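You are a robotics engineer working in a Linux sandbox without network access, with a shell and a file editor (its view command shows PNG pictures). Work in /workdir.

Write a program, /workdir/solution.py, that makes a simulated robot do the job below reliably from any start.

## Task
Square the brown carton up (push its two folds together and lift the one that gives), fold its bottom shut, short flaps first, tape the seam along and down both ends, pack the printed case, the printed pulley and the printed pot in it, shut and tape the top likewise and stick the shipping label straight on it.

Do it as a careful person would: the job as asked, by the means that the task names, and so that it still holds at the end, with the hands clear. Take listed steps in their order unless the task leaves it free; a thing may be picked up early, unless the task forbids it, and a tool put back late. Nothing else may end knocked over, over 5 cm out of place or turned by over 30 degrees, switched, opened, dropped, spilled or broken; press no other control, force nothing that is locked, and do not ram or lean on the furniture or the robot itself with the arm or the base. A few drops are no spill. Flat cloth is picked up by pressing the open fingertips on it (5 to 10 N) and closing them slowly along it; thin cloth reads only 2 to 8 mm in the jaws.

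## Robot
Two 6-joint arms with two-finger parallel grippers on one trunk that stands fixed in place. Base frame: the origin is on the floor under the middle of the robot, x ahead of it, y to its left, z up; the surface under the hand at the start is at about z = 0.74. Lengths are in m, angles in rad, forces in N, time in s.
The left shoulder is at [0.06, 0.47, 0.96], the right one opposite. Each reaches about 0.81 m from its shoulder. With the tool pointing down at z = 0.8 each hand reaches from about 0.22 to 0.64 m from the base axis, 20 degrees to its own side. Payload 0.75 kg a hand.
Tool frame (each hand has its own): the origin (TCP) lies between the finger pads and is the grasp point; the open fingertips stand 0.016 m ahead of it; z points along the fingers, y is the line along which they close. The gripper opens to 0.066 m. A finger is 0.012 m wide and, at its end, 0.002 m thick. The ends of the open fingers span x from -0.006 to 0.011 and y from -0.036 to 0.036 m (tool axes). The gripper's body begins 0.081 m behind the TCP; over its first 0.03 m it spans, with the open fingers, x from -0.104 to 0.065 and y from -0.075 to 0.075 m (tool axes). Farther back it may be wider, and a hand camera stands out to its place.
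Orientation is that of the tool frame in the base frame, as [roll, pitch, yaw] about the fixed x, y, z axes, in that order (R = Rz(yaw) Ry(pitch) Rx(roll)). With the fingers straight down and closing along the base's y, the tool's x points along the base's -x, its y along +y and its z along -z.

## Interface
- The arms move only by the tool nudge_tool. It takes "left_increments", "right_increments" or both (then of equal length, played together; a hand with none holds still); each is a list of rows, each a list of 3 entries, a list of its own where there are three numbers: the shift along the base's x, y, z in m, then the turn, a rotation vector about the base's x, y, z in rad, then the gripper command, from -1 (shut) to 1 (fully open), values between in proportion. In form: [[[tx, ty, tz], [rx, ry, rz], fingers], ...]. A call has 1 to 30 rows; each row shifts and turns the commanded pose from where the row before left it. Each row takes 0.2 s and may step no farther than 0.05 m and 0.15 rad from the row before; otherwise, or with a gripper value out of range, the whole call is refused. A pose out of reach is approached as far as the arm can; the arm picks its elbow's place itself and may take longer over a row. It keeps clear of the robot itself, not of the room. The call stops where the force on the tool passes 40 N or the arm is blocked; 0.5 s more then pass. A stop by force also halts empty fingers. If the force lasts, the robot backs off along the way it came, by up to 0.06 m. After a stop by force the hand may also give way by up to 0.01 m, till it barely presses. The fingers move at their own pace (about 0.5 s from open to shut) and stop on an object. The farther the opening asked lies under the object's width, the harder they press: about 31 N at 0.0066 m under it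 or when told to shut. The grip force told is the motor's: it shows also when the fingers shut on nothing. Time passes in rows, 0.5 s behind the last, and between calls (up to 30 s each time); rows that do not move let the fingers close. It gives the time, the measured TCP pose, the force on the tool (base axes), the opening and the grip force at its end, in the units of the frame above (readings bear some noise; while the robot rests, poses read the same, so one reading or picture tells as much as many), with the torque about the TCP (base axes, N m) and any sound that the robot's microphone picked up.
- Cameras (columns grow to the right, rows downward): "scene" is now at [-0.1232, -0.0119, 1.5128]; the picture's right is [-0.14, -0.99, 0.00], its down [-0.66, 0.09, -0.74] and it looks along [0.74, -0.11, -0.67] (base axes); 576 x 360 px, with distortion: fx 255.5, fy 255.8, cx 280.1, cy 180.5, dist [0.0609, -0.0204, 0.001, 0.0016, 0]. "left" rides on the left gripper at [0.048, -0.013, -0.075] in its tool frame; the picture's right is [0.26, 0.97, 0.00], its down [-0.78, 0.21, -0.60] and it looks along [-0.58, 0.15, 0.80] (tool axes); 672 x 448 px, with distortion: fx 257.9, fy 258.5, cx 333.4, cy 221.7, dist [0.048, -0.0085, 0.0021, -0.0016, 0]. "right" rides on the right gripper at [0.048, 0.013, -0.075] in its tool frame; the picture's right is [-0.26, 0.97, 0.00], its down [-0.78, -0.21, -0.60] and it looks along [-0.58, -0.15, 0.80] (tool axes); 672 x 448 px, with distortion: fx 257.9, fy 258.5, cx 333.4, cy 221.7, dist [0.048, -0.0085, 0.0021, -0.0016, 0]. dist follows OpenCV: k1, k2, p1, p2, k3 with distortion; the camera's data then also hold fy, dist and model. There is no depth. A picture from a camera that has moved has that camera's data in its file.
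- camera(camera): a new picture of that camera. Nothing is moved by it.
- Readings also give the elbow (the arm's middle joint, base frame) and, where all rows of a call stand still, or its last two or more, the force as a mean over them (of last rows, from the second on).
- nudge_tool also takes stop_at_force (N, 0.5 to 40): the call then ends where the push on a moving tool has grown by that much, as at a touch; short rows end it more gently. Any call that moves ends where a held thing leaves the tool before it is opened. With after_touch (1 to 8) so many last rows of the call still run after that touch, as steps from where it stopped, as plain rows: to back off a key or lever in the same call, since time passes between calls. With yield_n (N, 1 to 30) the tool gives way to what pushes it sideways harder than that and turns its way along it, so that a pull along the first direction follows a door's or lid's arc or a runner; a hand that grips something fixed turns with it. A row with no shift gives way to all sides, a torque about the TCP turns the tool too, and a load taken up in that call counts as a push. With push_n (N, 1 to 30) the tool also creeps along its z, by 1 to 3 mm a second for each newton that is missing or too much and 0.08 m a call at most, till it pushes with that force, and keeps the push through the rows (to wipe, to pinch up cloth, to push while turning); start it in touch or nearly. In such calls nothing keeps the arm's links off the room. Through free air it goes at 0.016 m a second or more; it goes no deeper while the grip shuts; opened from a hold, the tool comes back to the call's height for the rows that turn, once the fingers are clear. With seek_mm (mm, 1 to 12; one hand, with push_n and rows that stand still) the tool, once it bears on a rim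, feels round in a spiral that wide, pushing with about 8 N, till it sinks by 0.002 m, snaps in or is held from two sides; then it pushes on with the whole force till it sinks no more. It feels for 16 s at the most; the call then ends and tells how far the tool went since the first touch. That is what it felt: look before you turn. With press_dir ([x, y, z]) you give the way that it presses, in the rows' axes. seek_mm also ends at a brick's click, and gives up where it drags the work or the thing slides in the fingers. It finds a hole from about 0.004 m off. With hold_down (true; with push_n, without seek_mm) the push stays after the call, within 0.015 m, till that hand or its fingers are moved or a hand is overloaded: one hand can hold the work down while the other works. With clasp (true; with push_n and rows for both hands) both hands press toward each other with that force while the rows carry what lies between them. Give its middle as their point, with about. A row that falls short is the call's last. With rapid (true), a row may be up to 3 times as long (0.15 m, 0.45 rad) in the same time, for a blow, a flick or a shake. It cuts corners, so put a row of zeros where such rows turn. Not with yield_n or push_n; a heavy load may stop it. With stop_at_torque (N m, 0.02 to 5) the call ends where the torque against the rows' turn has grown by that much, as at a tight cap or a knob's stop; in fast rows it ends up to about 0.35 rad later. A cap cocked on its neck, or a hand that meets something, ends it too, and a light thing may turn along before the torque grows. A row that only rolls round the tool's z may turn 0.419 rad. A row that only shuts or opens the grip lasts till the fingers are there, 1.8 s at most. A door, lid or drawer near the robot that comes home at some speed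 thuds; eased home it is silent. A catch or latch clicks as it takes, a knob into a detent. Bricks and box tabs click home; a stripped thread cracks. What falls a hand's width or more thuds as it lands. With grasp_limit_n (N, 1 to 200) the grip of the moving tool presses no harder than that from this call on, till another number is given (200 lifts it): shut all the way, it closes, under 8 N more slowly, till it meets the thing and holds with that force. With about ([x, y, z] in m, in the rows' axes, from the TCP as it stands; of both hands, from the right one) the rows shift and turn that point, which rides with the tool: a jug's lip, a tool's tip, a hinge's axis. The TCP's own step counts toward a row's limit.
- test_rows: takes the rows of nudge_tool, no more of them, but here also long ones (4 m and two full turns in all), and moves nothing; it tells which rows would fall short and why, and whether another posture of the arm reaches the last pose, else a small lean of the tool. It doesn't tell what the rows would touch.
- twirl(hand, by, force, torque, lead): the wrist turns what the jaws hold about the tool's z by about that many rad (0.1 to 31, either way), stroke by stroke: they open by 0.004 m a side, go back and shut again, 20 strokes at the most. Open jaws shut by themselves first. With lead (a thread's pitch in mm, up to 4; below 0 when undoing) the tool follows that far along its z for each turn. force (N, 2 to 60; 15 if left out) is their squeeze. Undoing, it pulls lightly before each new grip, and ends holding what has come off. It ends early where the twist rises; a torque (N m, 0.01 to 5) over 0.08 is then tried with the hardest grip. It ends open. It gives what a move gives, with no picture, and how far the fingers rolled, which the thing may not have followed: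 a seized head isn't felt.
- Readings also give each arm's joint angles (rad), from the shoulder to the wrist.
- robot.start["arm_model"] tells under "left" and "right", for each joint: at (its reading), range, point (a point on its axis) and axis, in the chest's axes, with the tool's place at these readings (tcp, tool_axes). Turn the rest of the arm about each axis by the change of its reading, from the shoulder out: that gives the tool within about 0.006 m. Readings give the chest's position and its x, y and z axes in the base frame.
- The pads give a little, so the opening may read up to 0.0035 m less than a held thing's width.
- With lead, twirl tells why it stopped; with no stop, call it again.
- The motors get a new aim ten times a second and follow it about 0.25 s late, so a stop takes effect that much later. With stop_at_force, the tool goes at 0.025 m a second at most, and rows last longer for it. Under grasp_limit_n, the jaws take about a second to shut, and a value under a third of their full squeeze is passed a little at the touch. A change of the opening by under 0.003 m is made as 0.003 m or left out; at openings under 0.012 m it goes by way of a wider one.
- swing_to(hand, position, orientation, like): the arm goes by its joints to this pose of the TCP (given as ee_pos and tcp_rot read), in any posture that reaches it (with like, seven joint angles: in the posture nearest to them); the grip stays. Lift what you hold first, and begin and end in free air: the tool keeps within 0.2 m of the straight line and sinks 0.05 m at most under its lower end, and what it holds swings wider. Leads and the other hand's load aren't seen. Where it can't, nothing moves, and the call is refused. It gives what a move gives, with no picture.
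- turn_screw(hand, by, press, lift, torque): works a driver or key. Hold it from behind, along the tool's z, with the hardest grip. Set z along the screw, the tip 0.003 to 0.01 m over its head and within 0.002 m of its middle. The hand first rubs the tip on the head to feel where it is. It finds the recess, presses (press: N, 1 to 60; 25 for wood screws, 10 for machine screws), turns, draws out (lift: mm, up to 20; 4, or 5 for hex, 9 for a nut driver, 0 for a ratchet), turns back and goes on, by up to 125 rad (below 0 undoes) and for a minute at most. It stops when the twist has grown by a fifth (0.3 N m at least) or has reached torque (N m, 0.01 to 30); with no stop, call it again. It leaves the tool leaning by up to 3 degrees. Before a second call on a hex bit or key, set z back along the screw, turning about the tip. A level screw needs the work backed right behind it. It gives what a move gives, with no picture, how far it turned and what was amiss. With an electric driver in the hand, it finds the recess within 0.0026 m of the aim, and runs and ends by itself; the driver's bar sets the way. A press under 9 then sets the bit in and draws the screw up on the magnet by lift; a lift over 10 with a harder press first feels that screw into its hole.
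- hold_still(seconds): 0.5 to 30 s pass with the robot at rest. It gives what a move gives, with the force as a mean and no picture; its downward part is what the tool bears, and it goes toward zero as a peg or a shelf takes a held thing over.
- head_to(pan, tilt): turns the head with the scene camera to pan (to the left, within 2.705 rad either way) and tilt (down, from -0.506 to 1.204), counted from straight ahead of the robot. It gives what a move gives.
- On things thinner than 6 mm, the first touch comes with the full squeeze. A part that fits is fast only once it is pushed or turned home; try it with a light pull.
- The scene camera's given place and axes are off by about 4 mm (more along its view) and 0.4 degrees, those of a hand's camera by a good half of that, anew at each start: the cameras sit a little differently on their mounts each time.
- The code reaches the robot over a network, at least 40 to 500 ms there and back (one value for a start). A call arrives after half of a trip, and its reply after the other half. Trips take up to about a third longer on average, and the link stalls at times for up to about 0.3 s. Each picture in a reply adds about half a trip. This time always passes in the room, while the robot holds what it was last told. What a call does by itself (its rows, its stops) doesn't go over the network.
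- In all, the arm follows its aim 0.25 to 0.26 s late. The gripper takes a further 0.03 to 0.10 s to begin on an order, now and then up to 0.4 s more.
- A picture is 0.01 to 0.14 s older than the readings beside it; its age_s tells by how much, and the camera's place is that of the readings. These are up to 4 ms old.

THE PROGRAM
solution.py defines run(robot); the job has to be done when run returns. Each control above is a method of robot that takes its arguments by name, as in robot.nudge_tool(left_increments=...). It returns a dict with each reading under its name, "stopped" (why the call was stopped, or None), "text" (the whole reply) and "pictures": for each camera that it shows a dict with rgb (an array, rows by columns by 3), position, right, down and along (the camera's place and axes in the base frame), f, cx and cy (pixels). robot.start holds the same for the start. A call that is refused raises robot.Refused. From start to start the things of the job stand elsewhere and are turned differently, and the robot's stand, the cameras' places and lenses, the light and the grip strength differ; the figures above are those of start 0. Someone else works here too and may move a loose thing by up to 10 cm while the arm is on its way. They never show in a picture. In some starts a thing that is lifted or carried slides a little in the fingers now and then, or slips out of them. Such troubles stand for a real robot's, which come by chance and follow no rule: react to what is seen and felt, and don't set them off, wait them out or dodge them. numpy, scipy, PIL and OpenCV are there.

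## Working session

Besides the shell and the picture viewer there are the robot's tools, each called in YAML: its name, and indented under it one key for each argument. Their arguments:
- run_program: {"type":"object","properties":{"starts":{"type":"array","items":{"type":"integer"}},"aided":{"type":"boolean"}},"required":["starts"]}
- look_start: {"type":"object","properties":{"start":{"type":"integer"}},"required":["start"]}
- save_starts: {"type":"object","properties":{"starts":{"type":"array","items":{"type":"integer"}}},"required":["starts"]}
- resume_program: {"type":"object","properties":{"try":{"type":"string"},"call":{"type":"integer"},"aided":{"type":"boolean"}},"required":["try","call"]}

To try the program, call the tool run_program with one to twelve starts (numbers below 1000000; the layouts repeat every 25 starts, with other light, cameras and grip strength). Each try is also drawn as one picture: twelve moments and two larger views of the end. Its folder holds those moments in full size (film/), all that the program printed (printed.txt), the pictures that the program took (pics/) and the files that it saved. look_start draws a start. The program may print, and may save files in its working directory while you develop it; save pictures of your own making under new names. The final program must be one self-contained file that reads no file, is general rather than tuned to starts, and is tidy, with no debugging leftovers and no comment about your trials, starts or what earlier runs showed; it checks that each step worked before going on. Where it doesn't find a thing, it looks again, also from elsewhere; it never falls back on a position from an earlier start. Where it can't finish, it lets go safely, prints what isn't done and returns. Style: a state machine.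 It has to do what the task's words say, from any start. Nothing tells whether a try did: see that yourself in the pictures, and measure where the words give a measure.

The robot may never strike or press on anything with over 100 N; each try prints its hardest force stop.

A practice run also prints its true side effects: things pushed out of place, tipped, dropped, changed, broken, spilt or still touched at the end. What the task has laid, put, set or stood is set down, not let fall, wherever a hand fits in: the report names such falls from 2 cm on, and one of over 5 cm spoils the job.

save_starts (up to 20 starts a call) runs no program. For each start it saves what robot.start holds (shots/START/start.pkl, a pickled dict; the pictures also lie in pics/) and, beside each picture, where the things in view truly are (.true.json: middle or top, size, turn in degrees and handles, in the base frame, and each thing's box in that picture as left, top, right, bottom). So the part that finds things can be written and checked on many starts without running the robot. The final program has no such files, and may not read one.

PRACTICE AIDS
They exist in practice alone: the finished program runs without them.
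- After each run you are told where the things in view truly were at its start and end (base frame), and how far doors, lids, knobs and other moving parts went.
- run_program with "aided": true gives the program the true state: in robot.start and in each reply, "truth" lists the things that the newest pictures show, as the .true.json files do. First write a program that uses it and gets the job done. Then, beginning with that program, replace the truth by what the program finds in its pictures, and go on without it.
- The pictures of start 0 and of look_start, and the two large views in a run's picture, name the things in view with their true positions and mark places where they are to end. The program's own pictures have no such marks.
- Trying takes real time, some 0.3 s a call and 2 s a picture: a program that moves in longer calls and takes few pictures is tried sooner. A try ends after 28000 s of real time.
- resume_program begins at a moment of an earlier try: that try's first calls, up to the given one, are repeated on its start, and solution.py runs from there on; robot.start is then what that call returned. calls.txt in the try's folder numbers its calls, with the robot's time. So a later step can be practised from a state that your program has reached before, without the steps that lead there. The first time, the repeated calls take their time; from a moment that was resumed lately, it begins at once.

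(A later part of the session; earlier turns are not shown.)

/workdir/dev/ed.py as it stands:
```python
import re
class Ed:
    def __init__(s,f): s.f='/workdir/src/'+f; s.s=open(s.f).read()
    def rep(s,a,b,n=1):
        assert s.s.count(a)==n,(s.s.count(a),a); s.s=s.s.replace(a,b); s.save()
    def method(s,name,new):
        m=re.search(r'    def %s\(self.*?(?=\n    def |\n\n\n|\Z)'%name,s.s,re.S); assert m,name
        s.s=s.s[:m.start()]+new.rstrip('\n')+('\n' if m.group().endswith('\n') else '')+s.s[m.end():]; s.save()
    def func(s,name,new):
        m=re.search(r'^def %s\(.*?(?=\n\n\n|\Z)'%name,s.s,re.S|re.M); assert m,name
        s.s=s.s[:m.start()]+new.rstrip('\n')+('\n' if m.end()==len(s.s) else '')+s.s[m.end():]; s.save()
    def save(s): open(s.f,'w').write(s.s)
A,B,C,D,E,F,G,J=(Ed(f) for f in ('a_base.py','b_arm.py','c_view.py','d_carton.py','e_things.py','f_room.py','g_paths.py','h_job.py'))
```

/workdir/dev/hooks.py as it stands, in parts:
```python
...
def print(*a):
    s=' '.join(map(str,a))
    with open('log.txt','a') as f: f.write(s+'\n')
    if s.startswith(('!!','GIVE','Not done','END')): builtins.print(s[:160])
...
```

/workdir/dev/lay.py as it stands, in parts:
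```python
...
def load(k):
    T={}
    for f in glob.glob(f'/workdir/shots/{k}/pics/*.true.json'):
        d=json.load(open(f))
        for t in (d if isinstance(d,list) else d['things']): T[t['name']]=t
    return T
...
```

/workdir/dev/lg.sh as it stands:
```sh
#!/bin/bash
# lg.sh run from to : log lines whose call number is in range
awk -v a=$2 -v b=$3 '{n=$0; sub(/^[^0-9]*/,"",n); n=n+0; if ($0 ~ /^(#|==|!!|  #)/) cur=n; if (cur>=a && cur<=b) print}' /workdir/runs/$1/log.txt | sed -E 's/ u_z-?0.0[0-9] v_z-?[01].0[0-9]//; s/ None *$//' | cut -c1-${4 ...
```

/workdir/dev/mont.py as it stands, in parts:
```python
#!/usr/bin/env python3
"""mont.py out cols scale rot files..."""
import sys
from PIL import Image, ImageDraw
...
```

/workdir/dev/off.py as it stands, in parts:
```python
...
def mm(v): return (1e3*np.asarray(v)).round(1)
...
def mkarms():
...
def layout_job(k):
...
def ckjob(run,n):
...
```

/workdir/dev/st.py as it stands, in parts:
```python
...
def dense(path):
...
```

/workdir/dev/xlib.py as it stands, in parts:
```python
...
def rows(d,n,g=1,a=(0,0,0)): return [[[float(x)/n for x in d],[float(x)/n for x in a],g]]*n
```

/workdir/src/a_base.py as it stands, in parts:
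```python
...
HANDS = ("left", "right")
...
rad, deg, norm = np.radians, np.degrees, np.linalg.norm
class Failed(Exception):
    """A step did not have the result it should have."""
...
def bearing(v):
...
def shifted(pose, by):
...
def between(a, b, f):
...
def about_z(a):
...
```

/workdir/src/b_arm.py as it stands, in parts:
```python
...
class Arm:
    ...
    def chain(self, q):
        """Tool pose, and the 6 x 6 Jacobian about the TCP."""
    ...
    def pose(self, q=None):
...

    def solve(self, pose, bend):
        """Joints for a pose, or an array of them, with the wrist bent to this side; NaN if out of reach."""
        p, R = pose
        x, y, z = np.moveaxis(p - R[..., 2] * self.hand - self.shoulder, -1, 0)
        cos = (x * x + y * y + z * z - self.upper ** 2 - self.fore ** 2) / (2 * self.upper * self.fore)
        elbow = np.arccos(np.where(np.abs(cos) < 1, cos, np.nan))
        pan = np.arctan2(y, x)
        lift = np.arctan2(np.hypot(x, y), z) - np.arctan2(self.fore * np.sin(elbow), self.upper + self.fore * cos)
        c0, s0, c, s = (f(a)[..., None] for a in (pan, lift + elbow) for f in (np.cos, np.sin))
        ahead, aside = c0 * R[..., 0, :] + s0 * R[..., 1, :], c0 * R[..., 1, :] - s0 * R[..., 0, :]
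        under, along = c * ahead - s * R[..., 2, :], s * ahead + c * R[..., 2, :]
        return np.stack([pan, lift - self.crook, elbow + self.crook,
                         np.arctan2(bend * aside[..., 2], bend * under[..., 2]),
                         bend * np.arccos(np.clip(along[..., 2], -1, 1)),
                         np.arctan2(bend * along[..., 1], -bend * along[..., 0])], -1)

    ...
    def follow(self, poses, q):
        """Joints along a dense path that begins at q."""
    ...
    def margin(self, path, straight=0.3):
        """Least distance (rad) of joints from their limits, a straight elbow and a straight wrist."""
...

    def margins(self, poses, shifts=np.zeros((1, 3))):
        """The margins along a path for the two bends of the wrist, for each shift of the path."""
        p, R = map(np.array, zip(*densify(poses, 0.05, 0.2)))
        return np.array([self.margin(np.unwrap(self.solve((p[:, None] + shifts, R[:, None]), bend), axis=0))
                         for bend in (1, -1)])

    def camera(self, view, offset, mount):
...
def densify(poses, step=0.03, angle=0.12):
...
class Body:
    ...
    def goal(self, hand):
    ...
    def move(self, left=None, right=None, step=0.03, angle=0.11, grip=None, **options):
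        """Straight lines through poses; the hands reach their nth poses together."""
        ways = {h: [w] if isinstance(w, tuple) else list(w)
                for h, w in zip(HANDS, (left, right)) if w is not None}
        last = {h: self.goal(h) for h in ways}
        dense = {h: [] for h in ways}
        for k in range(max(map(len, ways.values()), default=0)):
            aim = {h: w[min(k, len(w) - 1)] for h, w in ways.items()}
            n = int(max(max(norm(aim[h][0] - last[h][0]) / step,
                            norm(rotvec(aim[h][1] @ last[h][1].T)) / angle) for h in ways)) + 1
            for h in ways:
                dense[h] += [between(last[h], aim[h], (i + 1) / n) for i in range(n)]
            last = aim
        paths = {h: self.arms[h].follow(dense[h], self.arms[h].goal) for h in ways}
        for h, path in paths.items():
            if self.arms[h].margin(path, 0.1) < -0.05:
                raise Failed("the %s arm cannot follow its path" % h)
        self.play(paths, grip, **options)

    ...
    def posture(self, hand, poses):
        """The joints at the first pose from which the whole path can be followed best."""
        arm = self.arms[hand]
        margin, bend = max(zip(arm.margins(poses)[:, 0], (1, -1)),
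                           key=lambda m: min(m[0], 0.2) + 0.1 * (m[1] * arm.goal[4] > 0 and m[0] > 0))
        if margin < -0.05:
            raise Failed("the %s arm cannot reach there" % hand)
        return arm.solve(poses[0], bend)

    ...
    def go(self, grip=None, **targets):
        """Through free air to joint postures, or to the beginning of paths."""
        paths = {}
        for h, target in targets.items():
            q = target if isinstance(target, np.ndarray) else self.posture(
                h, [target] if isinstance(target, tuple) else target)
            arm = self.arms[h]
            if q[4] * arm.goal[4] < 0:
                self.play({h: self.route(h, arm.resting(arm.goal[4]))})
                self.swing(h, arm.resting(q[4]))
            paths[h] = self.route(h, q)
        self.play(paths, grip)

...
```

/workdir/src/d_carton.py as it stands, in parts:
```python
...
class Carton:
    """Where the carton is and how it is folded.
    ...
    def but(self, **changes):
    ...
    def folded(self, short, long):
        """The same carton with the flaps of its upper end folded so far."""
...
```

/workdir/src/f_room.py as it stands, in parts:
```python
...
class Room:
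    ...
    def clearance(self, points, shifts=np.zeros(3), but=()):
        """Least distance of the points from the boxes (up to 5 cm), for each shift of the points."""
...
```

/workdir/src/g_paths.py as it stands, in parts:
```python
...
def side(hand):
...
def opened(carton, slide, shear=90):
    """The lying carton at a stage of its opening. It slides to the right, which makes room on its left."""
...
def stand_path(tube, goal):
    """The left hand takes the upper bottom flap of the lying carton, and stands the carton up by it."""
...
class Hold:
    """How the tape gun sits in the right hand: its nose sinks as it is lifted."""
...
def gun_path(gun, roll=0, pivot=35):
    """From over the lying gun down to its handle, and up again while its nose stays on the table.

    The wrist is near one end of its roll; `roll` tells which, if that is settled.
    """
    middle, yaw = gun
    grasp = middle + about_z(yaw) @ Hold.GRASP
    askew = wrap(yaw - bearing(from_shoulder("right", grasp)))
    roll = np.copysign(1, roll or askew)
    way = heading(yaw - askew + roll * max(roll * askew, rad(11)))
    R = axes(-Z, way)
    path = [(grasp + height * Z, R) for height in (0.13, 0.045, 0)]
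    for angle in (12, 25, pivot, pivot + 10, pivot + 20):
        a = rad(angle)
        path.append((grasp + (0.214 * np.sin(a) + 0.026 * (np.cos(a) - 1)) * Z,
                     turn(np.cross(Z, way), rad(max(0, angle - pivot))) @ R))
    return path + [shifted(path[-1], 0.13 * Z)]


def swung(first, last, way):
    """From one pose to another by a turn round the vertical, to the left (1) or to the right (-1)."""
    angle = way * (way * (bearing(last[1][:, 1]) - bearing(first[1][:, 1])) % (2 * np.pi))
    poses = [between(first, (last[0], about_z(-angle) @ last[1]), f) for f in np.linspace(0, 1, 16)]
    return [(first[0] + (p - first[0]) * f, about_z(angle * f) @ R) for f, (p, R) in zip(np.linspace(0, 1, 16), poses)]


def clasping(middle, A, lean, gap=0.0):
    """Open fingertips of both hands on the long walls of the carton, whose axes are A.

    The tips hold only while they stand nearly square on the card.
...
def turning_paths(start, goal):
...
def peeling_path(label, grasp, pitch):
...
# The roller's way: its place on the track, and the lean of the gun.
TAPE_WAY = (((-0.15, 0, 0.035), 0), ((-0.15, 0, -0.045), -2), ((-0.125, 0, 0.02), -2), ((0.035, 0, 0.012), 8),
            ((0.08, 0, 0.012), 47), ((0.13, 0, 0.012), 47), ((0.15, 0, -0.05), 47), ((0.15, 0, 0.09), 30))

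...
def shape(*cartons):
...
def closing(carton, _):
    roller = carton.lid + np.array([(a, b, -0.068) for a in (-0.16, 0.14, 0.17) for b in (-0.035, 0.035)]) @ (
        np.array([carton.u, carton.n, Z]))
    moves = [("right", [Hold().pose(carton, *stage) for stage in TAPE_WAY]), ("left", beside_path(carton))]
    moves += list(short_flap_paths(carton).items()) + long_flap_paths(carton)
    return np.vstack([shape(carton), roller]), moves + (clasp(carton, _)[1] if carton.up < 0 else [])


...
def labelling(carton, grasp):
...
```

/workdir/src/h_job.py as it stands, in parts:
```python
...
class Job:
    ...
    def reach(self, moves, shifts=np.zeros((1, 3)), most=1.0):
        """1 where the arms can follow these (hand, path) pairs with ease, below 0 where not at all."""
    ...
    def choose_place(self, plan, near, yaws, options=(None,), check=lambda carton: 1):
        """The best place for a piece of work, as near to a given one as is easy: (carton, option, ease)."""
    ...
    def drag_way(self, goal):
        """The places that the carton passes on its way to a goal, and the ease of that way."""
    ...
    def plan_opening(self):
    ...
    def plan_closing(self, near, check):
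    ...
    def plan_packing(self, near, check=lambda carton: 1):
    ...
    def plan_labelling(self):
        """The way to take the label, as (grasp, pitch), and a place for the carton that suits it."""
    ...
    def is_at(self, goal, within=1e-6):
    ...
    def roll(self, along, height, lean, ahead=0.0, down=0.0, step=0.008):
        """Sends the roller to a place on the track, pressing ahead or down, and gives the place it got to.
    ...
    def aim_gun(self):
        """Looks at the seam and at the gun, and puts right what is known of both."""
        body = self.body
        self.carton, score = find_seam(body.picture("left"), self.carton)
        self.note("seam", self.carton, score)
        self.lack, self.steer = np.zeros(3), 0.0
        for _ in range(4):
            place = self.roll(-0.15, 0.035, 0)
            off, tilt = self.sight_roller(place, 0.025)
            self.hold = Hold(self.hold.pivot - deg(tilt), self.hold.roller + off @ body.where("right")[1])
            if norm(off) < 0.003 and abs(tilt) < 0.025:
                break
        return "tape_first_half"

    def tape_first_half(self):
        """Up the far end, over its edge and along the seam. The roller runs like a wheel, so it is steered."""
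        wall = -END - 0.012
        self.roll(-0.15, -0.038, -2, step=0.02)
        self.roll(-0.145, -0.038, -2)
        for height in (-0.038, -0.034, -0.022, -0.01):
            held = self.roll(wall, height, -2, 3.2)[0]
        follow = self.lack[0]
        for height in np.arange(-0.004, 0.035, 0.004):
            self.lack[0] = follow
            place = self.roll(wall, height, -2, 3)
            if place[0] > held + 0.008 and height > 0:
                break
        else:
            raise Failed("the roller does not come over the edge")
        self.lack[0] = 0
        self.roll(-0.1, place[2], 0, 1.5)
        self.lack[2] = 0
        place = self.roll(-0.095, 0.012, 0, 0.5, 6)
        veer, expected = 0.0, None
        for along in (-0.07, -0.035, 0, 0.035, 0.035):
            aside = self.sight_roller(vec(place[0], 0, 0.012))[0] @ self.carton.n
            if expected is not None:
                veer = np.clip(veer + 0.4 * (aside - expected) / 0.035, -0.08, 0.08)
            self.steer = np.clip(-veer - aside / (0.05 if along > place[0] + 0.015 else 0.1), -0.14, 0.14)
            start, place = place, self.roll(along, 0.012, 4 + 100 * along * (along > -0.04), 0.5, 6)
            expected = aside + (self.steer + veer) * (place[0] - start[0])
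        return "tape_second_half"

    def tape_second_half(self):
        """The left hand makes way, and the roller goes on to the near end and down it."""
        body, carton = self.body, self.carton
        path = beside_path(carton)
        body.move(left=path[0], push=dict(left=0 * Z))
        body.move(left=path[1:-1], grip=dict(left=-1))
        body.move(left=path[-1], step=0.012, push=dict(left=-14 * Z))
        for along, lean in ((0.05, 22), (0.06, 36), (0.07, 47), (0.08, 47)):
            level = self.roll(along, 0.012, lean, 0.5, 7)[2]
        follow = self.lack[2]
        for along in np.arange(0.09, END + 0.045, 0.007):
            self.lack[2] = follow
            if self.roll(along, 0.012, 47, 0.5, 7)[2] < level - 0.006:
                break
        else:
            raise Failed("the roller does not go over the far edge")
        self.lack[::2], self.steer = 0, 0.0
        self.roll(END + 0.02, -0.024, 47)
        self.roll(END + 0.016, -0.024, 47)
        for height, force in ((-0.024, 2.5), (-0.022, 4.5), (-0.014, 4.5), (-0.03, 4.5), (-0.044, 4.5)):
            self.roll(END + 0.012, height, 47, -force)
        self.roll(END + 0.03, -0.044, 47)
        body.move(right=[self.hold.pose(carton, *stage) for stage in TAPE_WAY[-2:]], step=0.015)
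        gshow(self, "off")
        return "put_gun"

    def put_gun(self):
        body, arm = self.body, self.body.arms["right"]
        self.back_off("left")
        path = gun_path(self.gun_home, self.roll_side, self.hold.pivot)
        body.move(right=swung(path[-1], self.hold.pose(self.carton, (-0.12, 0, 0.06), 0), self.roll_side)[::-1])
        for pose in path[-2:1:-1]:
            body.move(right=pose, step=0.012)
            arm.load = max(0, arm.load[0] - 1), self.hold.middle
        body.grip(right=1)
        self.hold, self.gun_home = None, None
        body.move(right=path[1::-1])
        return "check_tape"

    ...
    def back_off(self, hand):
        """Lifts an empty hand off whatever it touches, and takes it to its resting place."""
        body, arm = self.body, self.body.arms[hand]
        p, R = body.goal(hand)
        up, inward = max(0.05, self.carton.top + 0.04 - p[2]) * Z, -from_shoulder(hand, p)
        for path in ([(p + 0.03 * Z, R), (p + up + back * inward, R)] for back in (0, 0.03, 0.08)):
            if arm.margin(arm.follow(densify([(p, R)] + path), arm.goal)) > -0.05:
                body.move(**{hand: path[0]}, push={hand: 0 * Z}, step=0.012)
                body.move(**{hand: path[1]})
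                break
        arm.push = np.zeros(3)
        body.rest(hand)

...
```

```bash
cd /workdir && cat > dev/tp.py <<'E'
import re,sys
for r in sys.argv[1:]:
    o=''
    for l in open(f'/workdir/runs/{r}/log.txt'):
        m=re.match(r'#(\d+) \[ *(-?\d+) +12\] at\[(.*?)\] lack\[(.*?)\] st(\S+) true\[(.*?)\] lean(\S+) side(\S+) yaw(\S+) piv(\d+)(.*)',l)
        if m and -96<=int(m[2])<=50:
            t=m[6].split(); o+=f"{t[0]},{t[1]},{t[2]} k{m[4].split()[2]} s{m[8]} {m[11].replace(' rip','r').replace(' snap','S')}".ljust(20)+'|'
            if m[2]=='-95': o=f'{r[-2:]} {m[1]} '+o
        if ' tape [' in l: print(o,'GAP' if min(map(int,l.split('[')[1].split(']')[0].split()))<6 else ''); o=''
E
python3 dev/tp.py 107_start{0,3,4,5} | sed 's/s-0/s0/g'
```

```text
t0 155 -109,4,10 k-1 s0   |-87,5,9 k-2 s0      |-49,7,9 k-2 s0 r    |-10,8,9 k-3 s0 r   |25,8,10 k-3 s0 Sr  |27,8,10 k-4 s0     |49,3,10 k-2 s0 rr  | GAP
t0 258 -105,3,10 k-1 s0    |-87,5,9 k-1 s0 r    |-48,6,10 k-1 s0 r   |-12,6,9 k-1 s0 r    |29,7,10 k-1 s0     |29,6,10 k-2 s0 Sr   |49,1,10 k-2 s0 r   | GAP
t0 361 -109,5,9 k-1 s0    |-87,5,10 k-2 s0 r   |-51,4,9 k-2 s0 r    |-11,7,9 k-2 s0 r   |29,7,10 k-2 s0 r   |27,6,10 k-2 s0      |49,8,10 k-2 s-1 r   | 
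t0 591 -102,3,10 k-1 s0 r  |-82,1,9 k-3 s0 r   |-41,4,10 k-3 s0 r   |-7,6,10 k-3 s0 rr  |31,5,10 k-4 s0 r    |34,6,10 k-4 s0 r   |54,4,10 k-3 s0 r    | 
t3 155 -87,12,9 k11 s-2 r  |-72,4,10 k16 s-1    |-40,3,9 k18 s0 r    |-1,6,10 k18 s0 r   |33,2,10 k18 s1 r    |37,5,10 k19 s0 r    |56,1,10 k19 s0     | 
t3 377 -85,7,9 k12 s-1 r   |-77,-9,9 k16 s1 r   |-33,-7,10 k17 s1 r  |4,-2,10 k18 s1 r    |40,-3,10 k18 s1 r   |40,-3,10 k18 s1     |56,-3,10 k18 s1 r   | 
t4 150 -93,0,9 k2 s0 r    |-72,1,9 k1 s0 r    |-35,3,9 k2 s0 r    |-1,5,10 k2 s0       |38,6,9 k1 s0       |41,7,10 k1 s0      |65,4,11 k1 s-1 Sr   | GAP
t4 252 -90,3,10 k2 s-1 r   |-69,5,10 k2 s-1 r   |-33,9,10 k3 s-1 r   |10,9,10 k2 s-1 r    |47,4,11 k2 s0      |48,5,11 k1 s0 Sr    |68,5,11 k2 s-1 r    | GAP
t4 353 -96,6,10 k1 s0 r    |-70,5,10 k1 s0 r   |-38,1,10 k1 s1      |2,7,10 k0 s0        |40,4,10 k0 s1 S     |41,7,10 k0 s0      |65,1,10 k0 s0 r     | GAP
t4 454 -92,4,10 k1 s0 r    |-71,4,10 k2 s0 r   |-38,6,10 k2 s0 r   |4,3,10 k1 s1 r      |41,4,11 k1 s1       |42,7,11 k1 s0       |64,3,11 k1 s0 rr    | 
t5 156 -95,9,10 k3 s-2 r   |-78,6,9 k4 s-1 r    |-41,9,10 k5 s-1 r   |-2,11,10 k5 s-1 r   |35,10,10 k5 s-1 r   |35,10,10 k5 s-1     |59,7,11 k5 s-1 r    | 
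```

```bash
cd /workdir && cat > /tmp/t.py <<'E'
exec(open('/workdir/dev/off.py').read())
def log(run):
    f=open(f'/workdir/runs/{run}/log.pkl','rb'); L=[]
    try:
        while 1: L.append(pickle.load(f))
    except EOFError: return [l for l in L if l[0]=='right']
a=mkarms()['right']
def calls(run): return [int(l.split()[0]) for l in open(f'/workdir/runs/{run}/calls.txt') if 'camera' not in l and l[0].isdigit()]
for run,n0 in (('107_start4',150),('107_start4',454),('107_start0',155),('107_start5',156)):
    L=log(run); C=calls(run); print(run)
    for k,n in enumerate(C):
        if n0<=n<=n0+10:
            h,sent,q,F,M,way=L[k]; qs=a.solve(sent,1); print(n,'q',mm(q[:5]).round(),'cmd-q',mm(qs-q).round()[:5],'way',way[:5].round(1),'F',np.round(F))
E
OMP_NUM_THREADS=1 python3 /tmp/t.py
```

```text
107_start4
150 q [ 367.   93. 1508.  817.  813.] cmd-q [ -2. -35. -13.  -4. -13.] way [ 1. -1. -1. -1. -1.] F [ 2.  0. -4.]
152 q [ 457.   21. 1595.  735.  723.] cmd-q [  7. -38.   1. -11. -16.] way [ 1. -1.  1. -1. -1.] F [12.  4.  3.]
154 q [ 499.    0. 1620.  754.  738.] cmd-q [  4. -30.  -4.   4.  -6.] way [ 1. -1.  1.  1.  1.] F [6. 3. 0.]
156 q [ 651.  -72. 1703.  557.  602.] cmd-q [  1. -33.  -4.  -2.  -4.] way [ 1. -1.  1. -1. -1.] F [9. 4. 2.]
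158 q [ 757. -108. 1742.  525.  590.] cmd-q [  0. -36.  -0.   6.  -9.] way [ 1. -1.  1. -1. -1.] F [9. 7. 2.]
160 q [ 766. -110. 1745.  499.  579.] cmd-q [ -0. -36.   0.   2. -10.] way [ 1. -1.  1. -1. -1.] F [9. 6. 3.]
107_start4
454 q [ 367.  124. 1429.  716.  904.] cmd-q [  8. -39. -13. -15. -14.] way [ 1. -1. -1. -1. -1.] F [ 2.  1. -2.]
456 q [ 464.   42. 1527.  609.  803.] cmd-q [ 18. -42.   5. -23. -18.] way [ 1. -1.  1. -1. -1.] F [11.  4.  4.]
458 q [ 518.    7. 1573.  588.  778.] cmd-q [ 12. -33.  -7.  -9.  -4.] way [ 1. -1.  1. -1. -1.] F [11.  4.  3.]
460 q [ 646.  -45. 1632.  494.  730.] cmd-q [ 11. -39.  -1. -14. -12.] way [ 1. -1.  1. -1. -1.] F [10.  5.  3.]
462 q [ 773.  -94. 1686.  365.  677.] cmd-q [ 14. -36.  -1. -18. -15.] way [ 1. -1.  1. -1. -1.] F [9. 7. 3.]
464 q [ 777.  -94. 1688.  360.  672.] cmd-q [ 12. -12. -14. -22. -13.] way [ 1.   0.2  0.  -1.  -1. ] F [-2. -4. -4.]
107_start0
155 q [ 553.  360. 1075.  504.  930.] cmd-q [ -1. -43. -24.  -4.  -1.] way [ 1. -1. -1. -1. -1.] F [ 0.  0. -4.]
157 q [ 637.  279. 1194.  426.  833.] cmd-q [  6. -45.  -2. -10.  -4.] way [ 1. -1.  1. -1. -1.] F [14.  9.  4.]
159 q [ 653.  281. 1194.  520.  894.] cmd-q [  6.  -4. -26.  -2.   9.] way [ 1.  1. -1.  1.  1.] F [-10.  -8.  -8.]
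161 q [ 764.  201. 1309.  436.  801.] cmd-q [  3. -39. -11.  -5.   1.] way [ 1. -1.  1. -1. -1.] F [11. 10.  4.]
163 q [ 880.  131. 1407.  311.  703.] cmd-q [  8. -36. -13. -14.   5.] way [ 1. -1.  1. -1. -1.] F [10.  9.  4.]
165 q [ 885.  129. 1410.  304.  700.] cmd-q [  4. -36. -13.  -8.   6.] way [ 1. -1.  1. -1. -1.] F [10.  9.  4.]
107_start5
156 q [ 606.  274. 1187.  464.  916.] cmd-q [ -4. -32.  -5. -12.   0.] way [ 1. -1.  1. -1. -1.] F [12.  8.  8.]
158 q [ 658.  246. 1215.  473.  932.] cmd-q [  0. -34.  -5.  11.  10.] way [ 1. -1.  1.  1.  1.] F [12.  9.  6.]
160 q [ 723.  213. 1264.  410.  885.] cmd-q [  2. -38.  -1.  -4.  -6.] way [ 1. -1.  1. -1. -1.] F [12.  9.  7.]
162 q [ 831.  169. 1321.  337.  845.] cmd-q [  1. -42.   4.   5.  -9.] way [ 1. -1.  1. -1. -1.] F [10. 11.  6.]
164 q [ 967.  117. 1393.  164.  770.] cmd-q [ -1. -38.  -3.  10.  -2.] way [ 1. -1.  1. -1. -1.] F [ 9. 12.  6.]
166 q [ 969.  115. 1395.  162.  770.] cmd-q [ -2. -36.  -5.  11.  -3.] way [ 1. -1.  1. -1. -1.] F [ 8. 10.  5.]
```

```bash
cd /workdir && dev/lg.sh 107_start5 392 410 140 | sed -E 's/ T:.*//' ; dev/lg.sh 107_start1 138 146 140| sed -E 's/ T:.*//'; dev/lg.sh 107_start2 28 31 140; grep -h "goal" runs/107_start{1,2,4,5}/log.txt | grep -v off | cut -c1-80; ls runs/107_start5/film
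```

```text
#393 [50 12] at[54 -2 12] lack[-2 -2  0] st-5 true[54  2 10] lean21 side1 yaw6 piv39 snap rip rip rip
#394 [60 12] at[61  1 15] lack[-3 -3  2] st-5 true[64  6 11] lean34 side-0 yaw4 piv39
#395 [70 12] at[69  0 19] lack[-2 -3  5] st-5 true[75  6 11] lean44 side0 yaw5 piv39 rip
#396 [80 12] at[80 -2 18] lack[-2 -2  5] st-5 true[87  2 10] lean43 side1 yaw5 piv39
#397 [90 12] at[90 -2 18] lack[-2 -1  6] st-5 true[96  3 10] lean43 side1 yaw5 piv39 rip
#398 [97 12] at[98  0 18] lack[-3 -1  6] st-5 true[104   5  10] lean43 side1 yaw5 piv39
#399 [104  12] at[114  -2  11] lack[-9  0  1] st-5 true[120   2   3] lean42 side1 yaw5 piv39
#400 [134 -24] at[136   6 -16] lack[-1 -3 -5] st0 true[124  11  -9] lean50 side0 yaw1 piv40
#401 [130 -24] at[134   2 -31] lack[-4 -5  0] st0 true[125   6 -26] lean49 side1 yaw1 piv39
#402 [126 -24] at[125   0 -26] lack[-2 -5  1] st0 true[124   4 -29] lean46 side0 yaw-0 piv39 rip
#403 [126 -22] at[123  -1 -15] lack[-2 -4 -3] st0 true[125  -1 -20] lean44 side-3 yaw-7 piv36 rip
#404 [126 -14] at[123   0 -12] lack[-3 -4 -4] st0 true[125   0 -18] lean44 side-3 yaw-7 piv36
#405 [126 -30] at[122   1 -25] lack[-3 -5 -8] st0 true[124   2 -30] lean45 side-3 yaw-6 piv37 rip
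  #406>> heard: snap
#406 [126 -44] at[122   6 -26] lack[ -3  -9 -18] st0 true[126   3 -34] lean46 side-4 yaw-7 piv35 snap
#407 [144 -44] at[141  -2 -52] lack[ -2  -7 -13] st0 true[157  -2 -68] lean41 side-2 yaw-5 piv37
!! FAILED 408 tape_second_half an arm was stopped: stopped in row 7 (right hand): the force on the tool passed its limit at 40 N (the readin
== #408 t=764 recover
== #409 t=767 put_gun
== #141 t=253 aim_gun
#142 seam C[404 -58]y-26s86 0.387 
#143 [-150   35] at[-152    5   33] lack[ 1 -3  1] st0 true[-151   16   31] lean0 side-8 yaw5 piv45
#144 sight [ 0  9 -1] -7.03 1.07
#145 [-150   35] at[-148    3   41] lack[ 0 -5 -2] st0 true[-148    7   39] lean1 side-2 yaw2 piv45
#146 sight [ 0  0 -1] -1.62 1.16
!! FAILED 146 aim_gun the right arm cannot follow its path
== #146 t=257 recover
!! FAILED 146 recover the right arm cannot follow its path
== #146 t=257 recover
!! FAILED 146 recover the right arm cannot follow its path
== #146 t=257 recover
!! FAILED 146 recover the right arm cannot follow its path
== #146 t=257 recover
!! FAILED 146 recover the right arm cannot follow its path
== #146 t=257 recover
GIVE UP recover
END
#29 survey [740, 552] 0.485 0.335 [-8  3  0] 
#29 feeder [ 665 -225  815] 1.31
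== #29 t=41 place_flat
#29 goal C[467 -53]y-107s2 0.1 0.268 
== #29 t=41 open_up
!! FAILED 29 open_up the right arm cannot reach there
== #29 t=41 recover
#29 goal C[450 -89]y-88s2 0.1 1 
#59 goal C[400 -60]y-25s78  T:[ 447 -143  818] y-88 s80 u_z-0.00 v_z-0.00
#79 goal C[400 -60]y-24s76 1  T:[408 -49 867] y-29 s90 u_z0.00 v_z-1.00
#29 goal C[467 -53]y-107s2 0.1 0.268 
#38 goal C[467 -48]y-107s4 0.13 0.424 
#68 goal C[400 -60]y-25s78  T:[ 438 -136  819] y-107 s82 u_z-0.00 v_z0.00
#88 goal C[412 -60]y-25s82 0.599  T:[411 -54 867] y-28 s90 u_z0.00 v_z-1.00
#29 goal C[ 412 -141]y-106s2 0.07 0.72 
#58 goal C[ 370 -120]y-30s82  T:[ 398 -161  819] y-105 s81 u_z-0.00 v_z0.00
#80 goal C[ 386 -120]y-30s79 0.21  T:[ 384 -121  867] y-30 s79 u_z-0.00 v_z-1.00
#29 goal C[390   0]y-101s2 0.1 -0.213 
#38 goal C[386  -2]y-106s2 0.1 0.854 
#68 goal C[370 -40]y-25s78 
#88 goal C[371 -41]y-26s84 1  T:[371 -32 867] y-28 s90 u_z0.00 v_z-1.00
#235 goal C[363  79]y-26s89 1  T:[363  83 792] y157 s90 u_z0.00 v_z1.00
#300 goal C[380  20]y-25s89 0.475  T:[363  83 792] y157 s90 u_z0.00 v_z1.00
00_0s.png
01_79s.png
02_154s.png
03_242s.png
04_405s.png
05_423s.png
06_473s.png
07_533s.png
08_594s.png
09_637s.png
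10_699s.png
11_797s.png
```

```bash
cd /workdir && grep -h "#408\|#413" runs/107_start5/log.txt | cut -c1-330 | head -5; python3 dev/mont.py /tmp/c.png 1 1 n runs/107_start5/film/11_797s.png; python3 -c "
from PIL import Image; print(Image.open('/tmp/c.png').size)"
```

```text
== #408 t=764 recover
== #413 t=776 recover
(640, 400)
```

View /workdir/runs/107_start5/film.png

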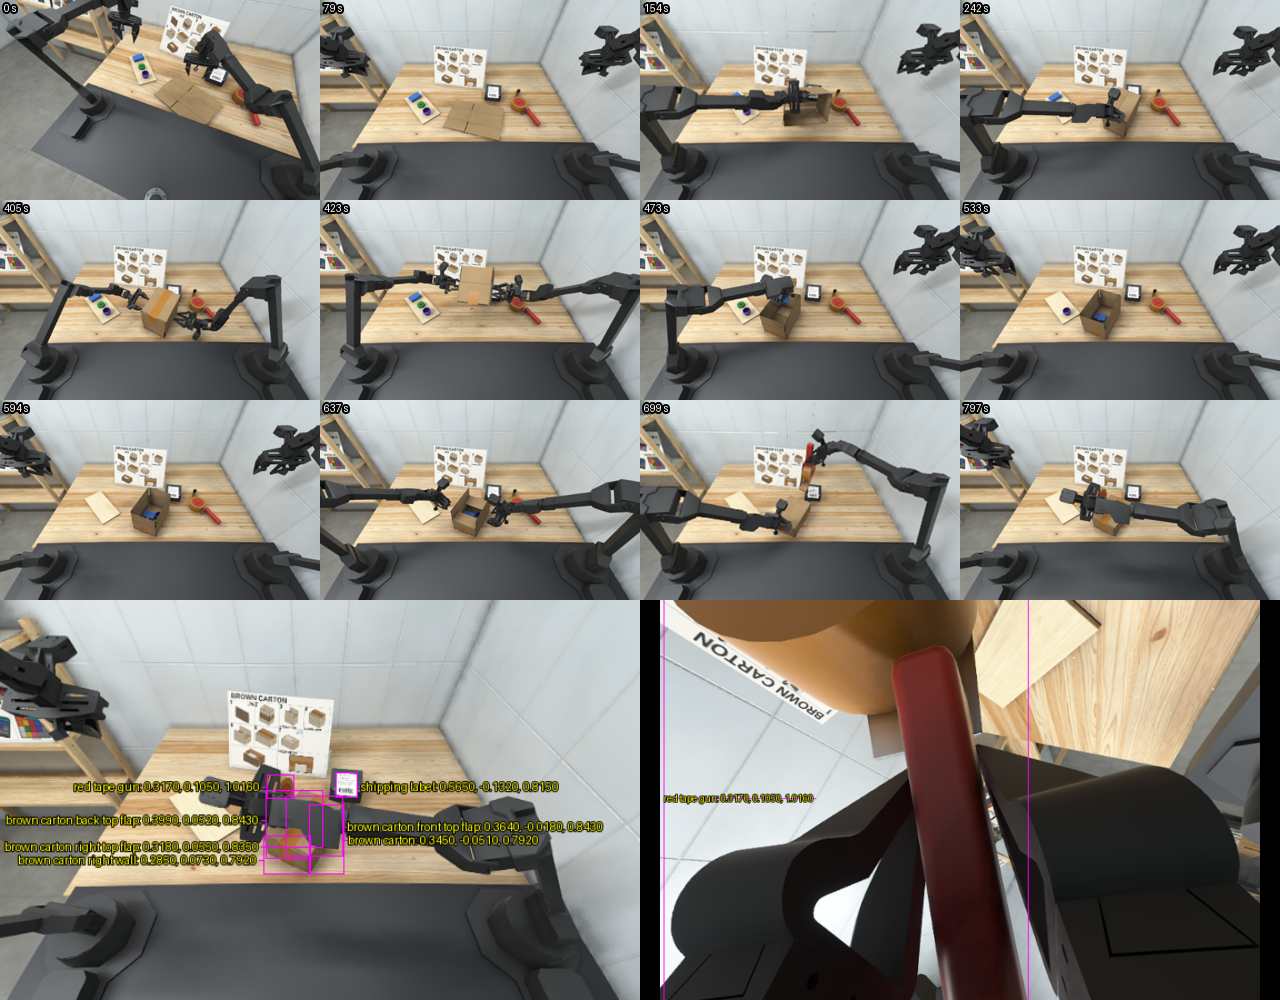

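```bash
cd /workdir && cat > /tmp/t.py <<'E'
exec(open('/workdir/dev/off.py').read())
for run,ns in (('107_start5',(408,409,413)),('107_start1',(146,)),('107_start2',(147,))):
  for n in ns:
    j=ckjob(run,n); a=j.body.arms['right']; r=j.body.reply; print(n,a.q,r['right_ft_force'],r['right_moment'],a.pose(a.q)[0], j.hold.pivot, (r['stopped'] or '')[100:300])
  for piv in (30,37,46,j.hold.pivot):
    h=Hold(piv,None if piv in(30,37,46) else j.hold.roller); Q=np.array([a.solve(h.pose(j.carton,*s),1) for s in TAPE_WAY]); print(piv,'elbow',Q[:,2]-a.crook,'q5',Q[:,4])
E
OMP_NUM_THREADS=1 python3 /tmp/t.py
```

```text
408 [ 1.68  0.8   0.99 -1.11  1.12  0.61] [2.1, -4.0, -2.9] [0.28, 0.39, 0.26] [0.15 0.16 0.96] 40.243157330929186  after the stop); the commanded pose is now the measured one
409 [ 1.68  0.77  0.66 -1.02  1.27  0.26] [1.9, -18.9, -9.6] [0.37, 0.12, 0.25] [0.15 0.16 1.09] 40.243157330929186 
413 [ 1.63  0.74  0.83 -0.98  1.18  0.34] [0.7, -17.2, -7.8] [0.31, 0.29, 0.18] [0.18 0.16 1.04] 40.243157330929186  after the stop); the commanded pose is now the measured one
30 elbow [1.1  1.24 1.17 1.43 1.23 1.07 1.07 0.95] q5 [0.62 0.51 0.57 0.27 0.89 0.98 0.99 0.91]
37 elbow [0.96 1.14 1.05 1.32 1.1  0.92 0.92 0.77] q5 [0.77 0.61 0.71 0.47 1.01 1.11 1.1  1.09]
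46 elbow [0.75 0.97 0.85 1.15 0.89 0.66 0.67 0.42] q5 [1.01 0.8  0.94 0.74 1.19 1.31 1.28 1.36]
40.243157330929186 elbow [0.85 1.04 0.94 1.22 0.99 0.79 0.8  0.61] q5 [0.85 0.67 0.79 0.57 1.06 1.17 1.15 1.18]
146 [ 0.45  0.71  0.33  0.47  1.41 -0.58] [-12.3, -5.7, -10.4] [0.24, -0.07, -0.07] [ 0.58 -0.12  1.16] 45.648419549144506 
30 elbow [0.82 1.05 0.95 1.45 1.56 1.46 1.53 1.2 ] q5 [0.97 0.83 0.91 0.46 0.78 0.89 0.9  0.86]
37 elbow [0.64 0.93 0.79 1.33 1.45 1.34 1.42 1.05] q5 [1.12 0.93 1.05 0.64 0.91 1.02 1.   1.04]
46 elbow [0.24 0.73 0.52 1.17 1.29 1.17 1.26 0.82] q5 [1.42 1.12 1.29 0.88 1.09 1.2  1.16 1.28]
45.648419549144506 elbow [ nan 0.59 0.3  1.07 1.2  1.08 1.17 0.7 ] q5 [ nan 1.15 1.36 0.9  1.08 1.19 1.15 1.3 ]
147 [ 0.43  0.68  0.43  0.44  1.42 -0.61] [-10.7, -5.8, -8.6] [0.15, 0.04, 0.0] [ 0.58 -0.14  1.14] 51.59420798918134 
30 elbow [0.79 1.03 0.93 1.45 1.58 1.49 1.55 1.21] q5 [0.98 0.84 0.92 0.46 0.76 0.87 0.89 0.85]
37 elbow [0.61 0.91 0.77 1.33 1.47 1.37 1.44 1.07] q5 [1.14 0.95 1.06 0.64 0.89 1.   0.99 1.03]
46 elbow [0.16 0.7  0.48 1.17 1.31 1.2  1.28 0.85] q5 [1.46 1.13 1.31 0.88 1.08 1.18 1.15 1.27]
51.59420798918134 elbow [ nan 0.38  nan 0.97 1.14 1.   1.1  0.56] q5 [ nan 1.34  nan 1.06 1.19 1.3  1.25 1.45]
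```

```bash
cd /workdir && cat > /tmp/t.py <<'E'
exec(open('/workdir/dev/off.py').read())
def log(run):
    f=open(f'/workdir/runs/{run}/log.pkl','rb'); L=[]
    try:
        while 1: L.append(pickle.load(f))
    except EOFError: return L
A=mkarms()
for s in range(6):
  L=log(f'107_start{s}')
  for hh in HANDS:
    a=A[hh]; rows=[]
    for h,sent,q,F,M,way in L:
        if h==hh:
            J=a.chain(q)[1]; rows.append(np.r_[np.r_[F,M]@J,way,q[2]-a.crook,norm(F)])
    R=np.array(rows); R=R[np.r_[True,np.abs(np.diff(R[:,12]))>0.01]]
    big=R[:,12]>0.9
    print(s,hh,'fric',np.array([(np.median(R[big&(R[:,6+k]==1),k])-np.median(R[big&(R[:,6+k]==-1),k]))/2 for k in range(6)]),'maxF by elbow',[int(R[(R[:,12]>lo)&(R[:,12]<hi),13].max(initial=0)) for lo,hi in ((0,.4),(.4,.6),(.6,.8),(.8,1),(1,1.4),(1.4,3))])
E
OMP_NUM_THREADS=1 python3 /tmp/t.py; grep -h -A1 "stopped in" runs/10[4]*/printed.txt runs/104*/log.txt | cut -c1-300 | head -4
```

```text
0 left fric [-0.22 -1.31 -2.1   0.07  0.05  0.02] maxF by elbow [0, 20, 18, 18, 31, 21]
0 right fric [-0.27 -1.   -2.79 -0.04  0.77 -0.  ] maxF by elbow [22, 26, 24, 21, 26, 23]
1 left fric [-0.34 -1.35 -2.33  0.02  0.26  0.01] maxF by elbow [0, 19, 18, 18, 27, 10]
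1 right fric [-0.32 -0.2  -2.42  0.12  0.52 -0.01] maxF by elbow [17, 21, 25, 18, 14, 21]
2 left fric [-0.3  -1.45 -2.37  0.1   0.4  -0.01] maxF by elbow [19, 0, 26, 23, 29, 11]
2 right fric [-0.23 -0.17 -2.57  0.1   0.82  0.  ] maxF by elbow [14, 30, 24, 19, 21, 23]
3 left fric [-0.08 -1.43 -2.14  0.07  0.25  0.  ] maxF by elbow [0, 21, 19, 26, 25, 23]
3 right fric [-0.41 -1.24 -2.62  0.08  0.73 -0.01] maxF by elbow [18, 29, 22, 20, 22, 30]
4 left fric [-0.21 -1.41 -3.28  0.18  0.82  0.01] maxF by elbow [23, 17, 28, 25, 28, 11]
4 right fric [-0.4  -1.04 -2.4   0.07  0.35  0.  ] maxF by elbow [0, 0, 16, 27, 19, 23]
5 left fric [-0.19 -1.48 -2.07  0.04  0.15  0.01] maxF by elbow [0, 0, 17, 19, 23, 29]
5 right fric [-0.31 -0.98 -3.11 -0.01  1.03  0.  ] maxF by elbow [31, 22, 22, 23, 20, 30]
!! FAILED 37 open_up an arm was stopped: stopped in row 1 (right hand): the force on the tool passed its limit at 40 N (the readings are from after the stop); t
!! FAILED 92 stand_up it found no way there; nothing moved
--
!! FAILED 37 open_up an arm was stopped: stopped in row 1 (right hand): the force on the tool passed its limit at 40 N (the readings are from after the stop); the commanded pose is now the measured one
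```

```bash
cd /workdir && cat > /tmp/e.py <<'E'
exec(open('/workdir/dev/ed.py').read())
B.method("solve",'''    def solve(self, pose, bend):
        """Joints for a pose, or an array of them, with the wrist bent to this side; or as near as they get."""
        p, R = pose
        x, y, z = np.moveaxis(p - R[..., 2] * self.hand - self.shoulder, -1, 0)
        cos = np.clip((x * x + y * y + z * z - self.upper ** 2 - self.fore ** 2) / (2 * self.upper * self.fore), -1, 0.96)
        elbow, pan = np.arccos(cos), np.arctan2(y, x)
        lift = np.arctan2(np.hypot(x, y), z) - np.arctan2(self.fore * np.sin(elbow), self.upper + self.fore * cos)
        c0, s0, c, s = (f(a)[..., None] for a in (pan, lift + elbow) for f in (np.cos, np.sin))
        ahead, aside = c0 * R[..., 0, :] + s0 * R[..., 1, :], c0 * R[..., 1, :] - s0 * R[..., 0, :]
        under, along = c * ahead - s * R[..., 2, :], s * ahead + c * R[..., 2, :]
        return np.stack([pan, lift - self.crook, elbow + self.crook,
                         np.arctan2(bend * aside[..., 2], bend * under[..., 2]),
                         bend * np.arccos(np.clip(along[..., 2], -1, 1)),
                         np.arctan2(bend * along[..., 1], -bend * along[..., 0])], -1)
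''')
B.method("follow",'''    def follow(self, poses):
        """Joints along a dense path that begins where the arm is, and their margin."""
        poses = tuple(map(np.array, zip(*poses)))
        path = np.unwrap(np.vstack([self.goal, self.solve(poses, np.sign(self.goal[4]))]), axis=0)[1:]
        return path, self.margin(path, poses)
''')
B.method("margin",'''    def margin(self, path, poses):
        """Least distance of joints from their limits and from a straight wrist (rad), and from full stretch (dm)."""
        p, R = poses
        spare = self.upper + self.fore - 0.007 - norm(p - R[..., 2] * self.hand - self.shoulder, axis=-1)
        return np.minimum(np.minimum(path - self.limits[:, 0], self.limits[:, 1] - path).min(-1),
                          np.minimum(10 * spare, np.abs(path[..., 4]) - 0.1)).min(0)
''')
B.method("margins",'''    def margins(self, poses, shifts=np.zeros((1, 3))):
        """The margins along a path for the two bends of the wrist, for each shift of the path."""
        p, R = map(np.array, zip(*densify(poses, 0.05, 0.2)))
        poses = p[:, None] + shifts, R[:, None]
        return np.array([self.margin(np.unwrap(self.solve(poses, bend), axis=0), poses) for bend in (1, -1)])
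''')
B.rep('''        paths = {h: self.arms[h].follow(dense[h], self.arms[h].goal) for h in ways}
        for h, path in paths.items():
            if self.arms[h].margin(path, 0.1) < -0.05:
''','''        paths = {}
        for h in ways:
            paths[h], margin = self.arms[h].follow(dense[h])
            if margin < -0.2:
''')
B.rep("        if margin < -0.05:\n            raise Failed(\"the %s arm cannot reach","        if margin < -0.15:\n            raise Failed(\"the %s arm cannot reach")
J.rep("arm.margin(arm.follow(densify([(p, R)] + path), arm.goal)) > -0.05","arm.follow(densify([(p, R)] + path))[1] > -0.1")
G.rep('''    for angle in (12, 25, pivot, pivot + 10, pivot + 20):''','''    for angle in (12, 25, *np.linspace(pivot, 70, 4)):''')
G.rep("return path + [shifted(path[-1], 0.13 * Z)]","return path + [shifted(path[-1], 0.04 * Z)]")
G.func("swung",'''def swung(first, last, way):
    """From one pose to another by a turn round the vertical, to the left (1) or to the right (-1).

    It rises first and travels late.
    """
    angle = way * (way * (bearing(last[1][:, 1]) - bearing(first[1][:, 1])) % (2 * np.pi))
    return [(first[0] + (last[0] - first[0]) * (f * f, f * f, min(1, 1.5 * f)),
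             about_z(angle * f) @ between(first, (last[0], about_z(-angle) @ last[1]), f)[1])
            for f in np.linspace(0, 1, 16)]
''')
G.rep("TAPE_WAY = (((-0.15, 0, 0.035), 0),","TAPE_WAY = (((-0.15, 0, 0.035), 6),")
G.rep("((0.15, 0, 0.09), 30))","((0.15, 0, 0.05), 28))")
G.rep("[Hold().pose(carton, *stage) for stage in TAPE_WAY]","[Hold(40).pose(carton, *stage) for stage in TAPE_WAY]")
J.rep("place = self.roll(-0.15, 0.035, 0)","place = self.roll(-0.15, 0.035, 6)")
J.rep("self.hold.pose(self.carton, (-0.12, 0, 0.06), 0)","self.hold.pose(self.carton, (-0.12, 0, 0.06), 10)")
J.rep("place = self.roll(-0.095, 0.012, 0, 0.5, 6)","place = self.roll(-0.095, 0.012, 0, 0.5, 8)")
J.rep("4 + 100 * along * (along > -0.04), 0.5, 6)","4 + 100 * along * (along > -0.04), 0.5, 10)")
J.rep("level = self.roll(along, 0.012, lean, 0.5, 7)[2]","level = self.roll(along, 0.012, lean, 0.5, 8)[2]")
J.rep("self.roll(along, 0.012, 47, 0.5, 7)","self.roll(along, 0.012, 47, 0.5, 8)")
E
python3 /tmp/e.py; cat > dev/plans.py <<'E'
exec(open('/workdir/dev/off.py').read())
def f(c,e): return f'{c.centre[0]*100:.0f},{c.centre[1]*100:.0f},{deg(c.yaw):.0f}:{e:.1f}'.ljust(17)
for k in map(int,sys.argv[1:]):
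    j=layout_job(k); o=f'{k:2d} '; t=time.time()
    try:
        g,j.slide,e=j.plan_opening(); o+=('  ' if j.is_at(g) else 'd ')+f(g,e); j.carton=tube=opened(g,j.slide,80)
        g,_,e=j.plan_closing(Carton((0.39,-0.06),rad(-30),-1,80),lambda c:j.room.clearance(shape(c))/0.015-1); o+='| '+f(g,e)+'%.1f '%j.reach([('left',stand_path(tube,g))])[0]; j.carton=g.folded(90,90).but(shear=90); j.taped=1
        gp=gun_path(j.gun); a=j.body.arms['right']; rs=np.sign(a.solve(gp[0],1)[5]); o+='g%.1f '%(a.margins(gp+swung(gp[-1],Hold().pose(j.carton,*TAPE_WAY[0]),rs))[0,0]/0.2)
        g,j.slot_side,e=j.plan_packing(Carton((0.39,0.03),rad(-30),1,90,j.carton.flaps)); g2,_,e2=j.choose_place(clasp,g,np.arange(-40,11,5)); o+='| '+f(g,e)+'%.1f '%j.reach(turning_paths(j.carton,g2).items())[0]; j.carton=g2
        g,j.slot_side,e=j.plan_packing(j.carton,lambda c:j.drag_way(c)[1]+0.5); o+='  ' if j.is_at(g) else 't '; j.carton=g
        for n in j.unpacked: j.room.boxes.pop(n)
        j.unpacked=[]
        g,_,e=j.plan_closing(j.carton,lambda c:j.drag_way(c)[1]+0.5); o+='| '+('  ' if j.is_at(g) else 't ')+f(g,e); j.carton=g.folded(90,90); j.taped=2
        o+='g%.1f '%(a.margins(gp+swung(gp[-1],Hold().pose(j.carton,*TAPE_WAY[0]),rs))[0,0]/0.2)
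        w,g=j.plan_labelling(); o+='| '+('  ' if j.is_at(g) else 'd ')+f(g,j.reach(labelling(g,w[0])[1])[0])+'%.1f'%j.reach([('right',peeling_path(j.label,*w))])[0]
    except Failed as e: o+='FAIL'
    print(o,'%.0fs'%(time.time()-t),flush=True)
E
export OMP_NUM_THREADS=1; (python3 dev/plans.py $(seq 0 12) > /tmp/p1 2>&1 &); python3 dev/plans.py $(seq 13 24) > /tmp/p2 2>&1; sleep 15; cat /tmp/p1 /tmp/p2
```

```text
 0 d 41,-9,-95:0.4    | 39,-6,-25:1.0    1.0 g0.3 | 37,7,-30:1.0     0.8   | t 45,-9,-30:1.0    g0.3 |   45,-9,-30:1.0    1.0 7s
 1   45,-9,-88:1.0    | 40,-4,-30:0.8    1.0 g0.3 | 40,5,-30:1.0     0.8   | t 45,-9,-30:1.0    g0.3 |   45,-9,-30:1.0    1.0 3s
 2   47,-5,-107:0.4   | 40,-5,-30:0.7    0.1 g0.3 | 40,5,-30:1.0     0.7   | t 44,-9,-30:1.0    g0.3 |   44,-9,-30:0.9    1.0 6s
 3   45,-7,-108:0.7   | 38,-7,-25:1.0    0.3 g0.7 | 37,7,-30:1.0     -0.4   | t 43,-9,-25:1.0    g0.7 | d 42,-8,-40:1.0    1.0 3s
 4   41,-14,-106:0.6  | 38,-9,-30:0.7    0.4 g0.3 | 35,3,-30:1.0     -0.3 t |   35,2,-25:0.3     g0.3 | d 41,-1,-30:1.0    1.0 3s
 5 d 38,0,-95:-0.1    | 37,-4,-25:1.0    1.0 g0.8 | 36,8,-30:1.0     0.5   | t 36,2,-25:0.4     g0.8 | d 41,3,-30:1.0     1.0 5s
 6 d 42,-5,-101:0.2   | 39,-6,-25:1.0    0.9 g1.0 | 37,7,-30:1.0     1.0   | t 42,-8,-25:0.9    g1.0 | d 42,-8,-40:1.0    1.0 8s
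 7 d 38,-20,-97:0.2   | 38,-6,-25:1.0    1.0 g1.1 | 37,7,-30:1.0     0.8   | t 43,-9,-25:1.0    g1.1 | d 42,-8,-40:1.0    1.0 9s
 8 d 43,-11,-89:0.6   | 37,-8,-30:0.9    1.0 g1.1 | 36,3,-30:1.0     0.9 t |   35,2,-25:0.3     g1.1 | d 40,1,-30:1.0     1.0 9s
 9   40,-18,-89:0.8   | 39,-6,-25:1.0    0.6 g0.3 | 37,7,-30:1.0     0.7   | t 45,-9,-30:1.0    g0.3 |   45,-9,-30:1.0    1.0 3s
10 d 45,-11,-98:0.1   | 40,-7,-25:0.9    0.8 g0.3 | 40,5,-30:1.0     -0.7 t | t 43,-9,-25:1.0    g0.3 | d 50,-1,-30:1.0    1.0 11s
11 d 36,-8,-107:0.9   | 39,-6,-25:1.0    0.9 g0.7 | 36,5,-30:1.0     0.9   | t 45,-9,-30:1.0    g0.7 |   45,-9,-30:1.0    1.0 6s
12 d 40,-12,-101:0.2  | 39,-6,-25:1.0    1.0 g0.3 | 37,6,-30:1.0     0.9   | t 45,-9,-30:1.0    g0.3 |   45,-9,-30:1.0    1.0 11s
13 d 41,-7,-91:0.5    | 38,-7,-25:1.0    1.0 g0.2 | 37,5,-30:1.0     1.0 t | t 43,-8,-25:1.0    g0.2 | d 45,-4,-40:1.0    1.0 11s
14   48,-6,-101:0.4   | 40,-7,-25:1.0    0.4 g0.2 | 39,4,-30:1.0     1.0 t | t 43,-9,-25:1.0    g0.3 | d 42,-7,-40:1.0    1.0 3s
15 d 47,-10,-89:-0.1  | 42,-8,-25:0.4    0.8 g-0.6 FAIL 13s
16   35,-15,-107:0.7  | 37,-7,-30:1.0    0.8 g1.5 | 38,4,-30:1.0     1.0 t |   35,4,-25:0.3     g1.5 | d 40,3,-30:1.0     1.0 4s
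17 d 43,-6,-95:1.0    | 40,-7,-25:1.0    1.0 g-0.5 | 39,4,-30:1.0     0.9   | t 45,-9,-30:1.0    g-0.4 | d 48,-2,-30:1.0    1.0 4s
18 d 41,-4,-98:1.0    | 39,-6,-25:1.0    1.0 g0.8 | 37,7,-30:1.0     0.0   | t 41,-7,-25:0.8    g1.0 | d 46,0,-30:1.0     1.0 4s
19 d 38,0,-94:0.8     | 37,-5,-25:1.0    1.0 g1.0 | 37,7,-30:1.0     0.8   | t 44,-7,-30:0.9    g1.2 | d 40,3,-30:1.0     1.0 6s
20   41,-8,-108:1.0   | 39,-6,-25:1.0    0.5 g0.2 | 36,6,-30:1.0     0.6   | t 44,-9,-30:1.0    g0.2 |   44,-9,-30:0.9    1.0 4s
21 d 41,-10,-95:0.8   | 39,-6,-25:1.0    1.0 g0.4 | 37,6,-30:1.0     0.8   | t 42,-6,-25:0.8    g0.4 | d 45,-4,-40:1.0    1.0 11s
22 d 44,-10,-101:0.2  | 39,-6,-25:1.0    0.7 g0.3 | 38,7,-30:1.0     -0.1 t | t 43,-8,-25:1.0    g0.3 | d 42,-7,-40:1.0    1.0 11s
23 d 41,-7,-101:1.0   | 39,-6,-25:1.0    1.0 g0.2 | 37,7,-30:1.0     0.8   | t 41,-10,-25:0.9   g0.2 | d 41,-9,-40:1.0    1.0 4s
24 d 41,-20,-95:0.5   | 40,-8,-25:0.9    0.5 g1.2 | 40,4,-35:1.0     -0.6 t | t 45,-9,-30:1.0    g1.2 |   45,-9,-30:1.0    1.0 11s
```

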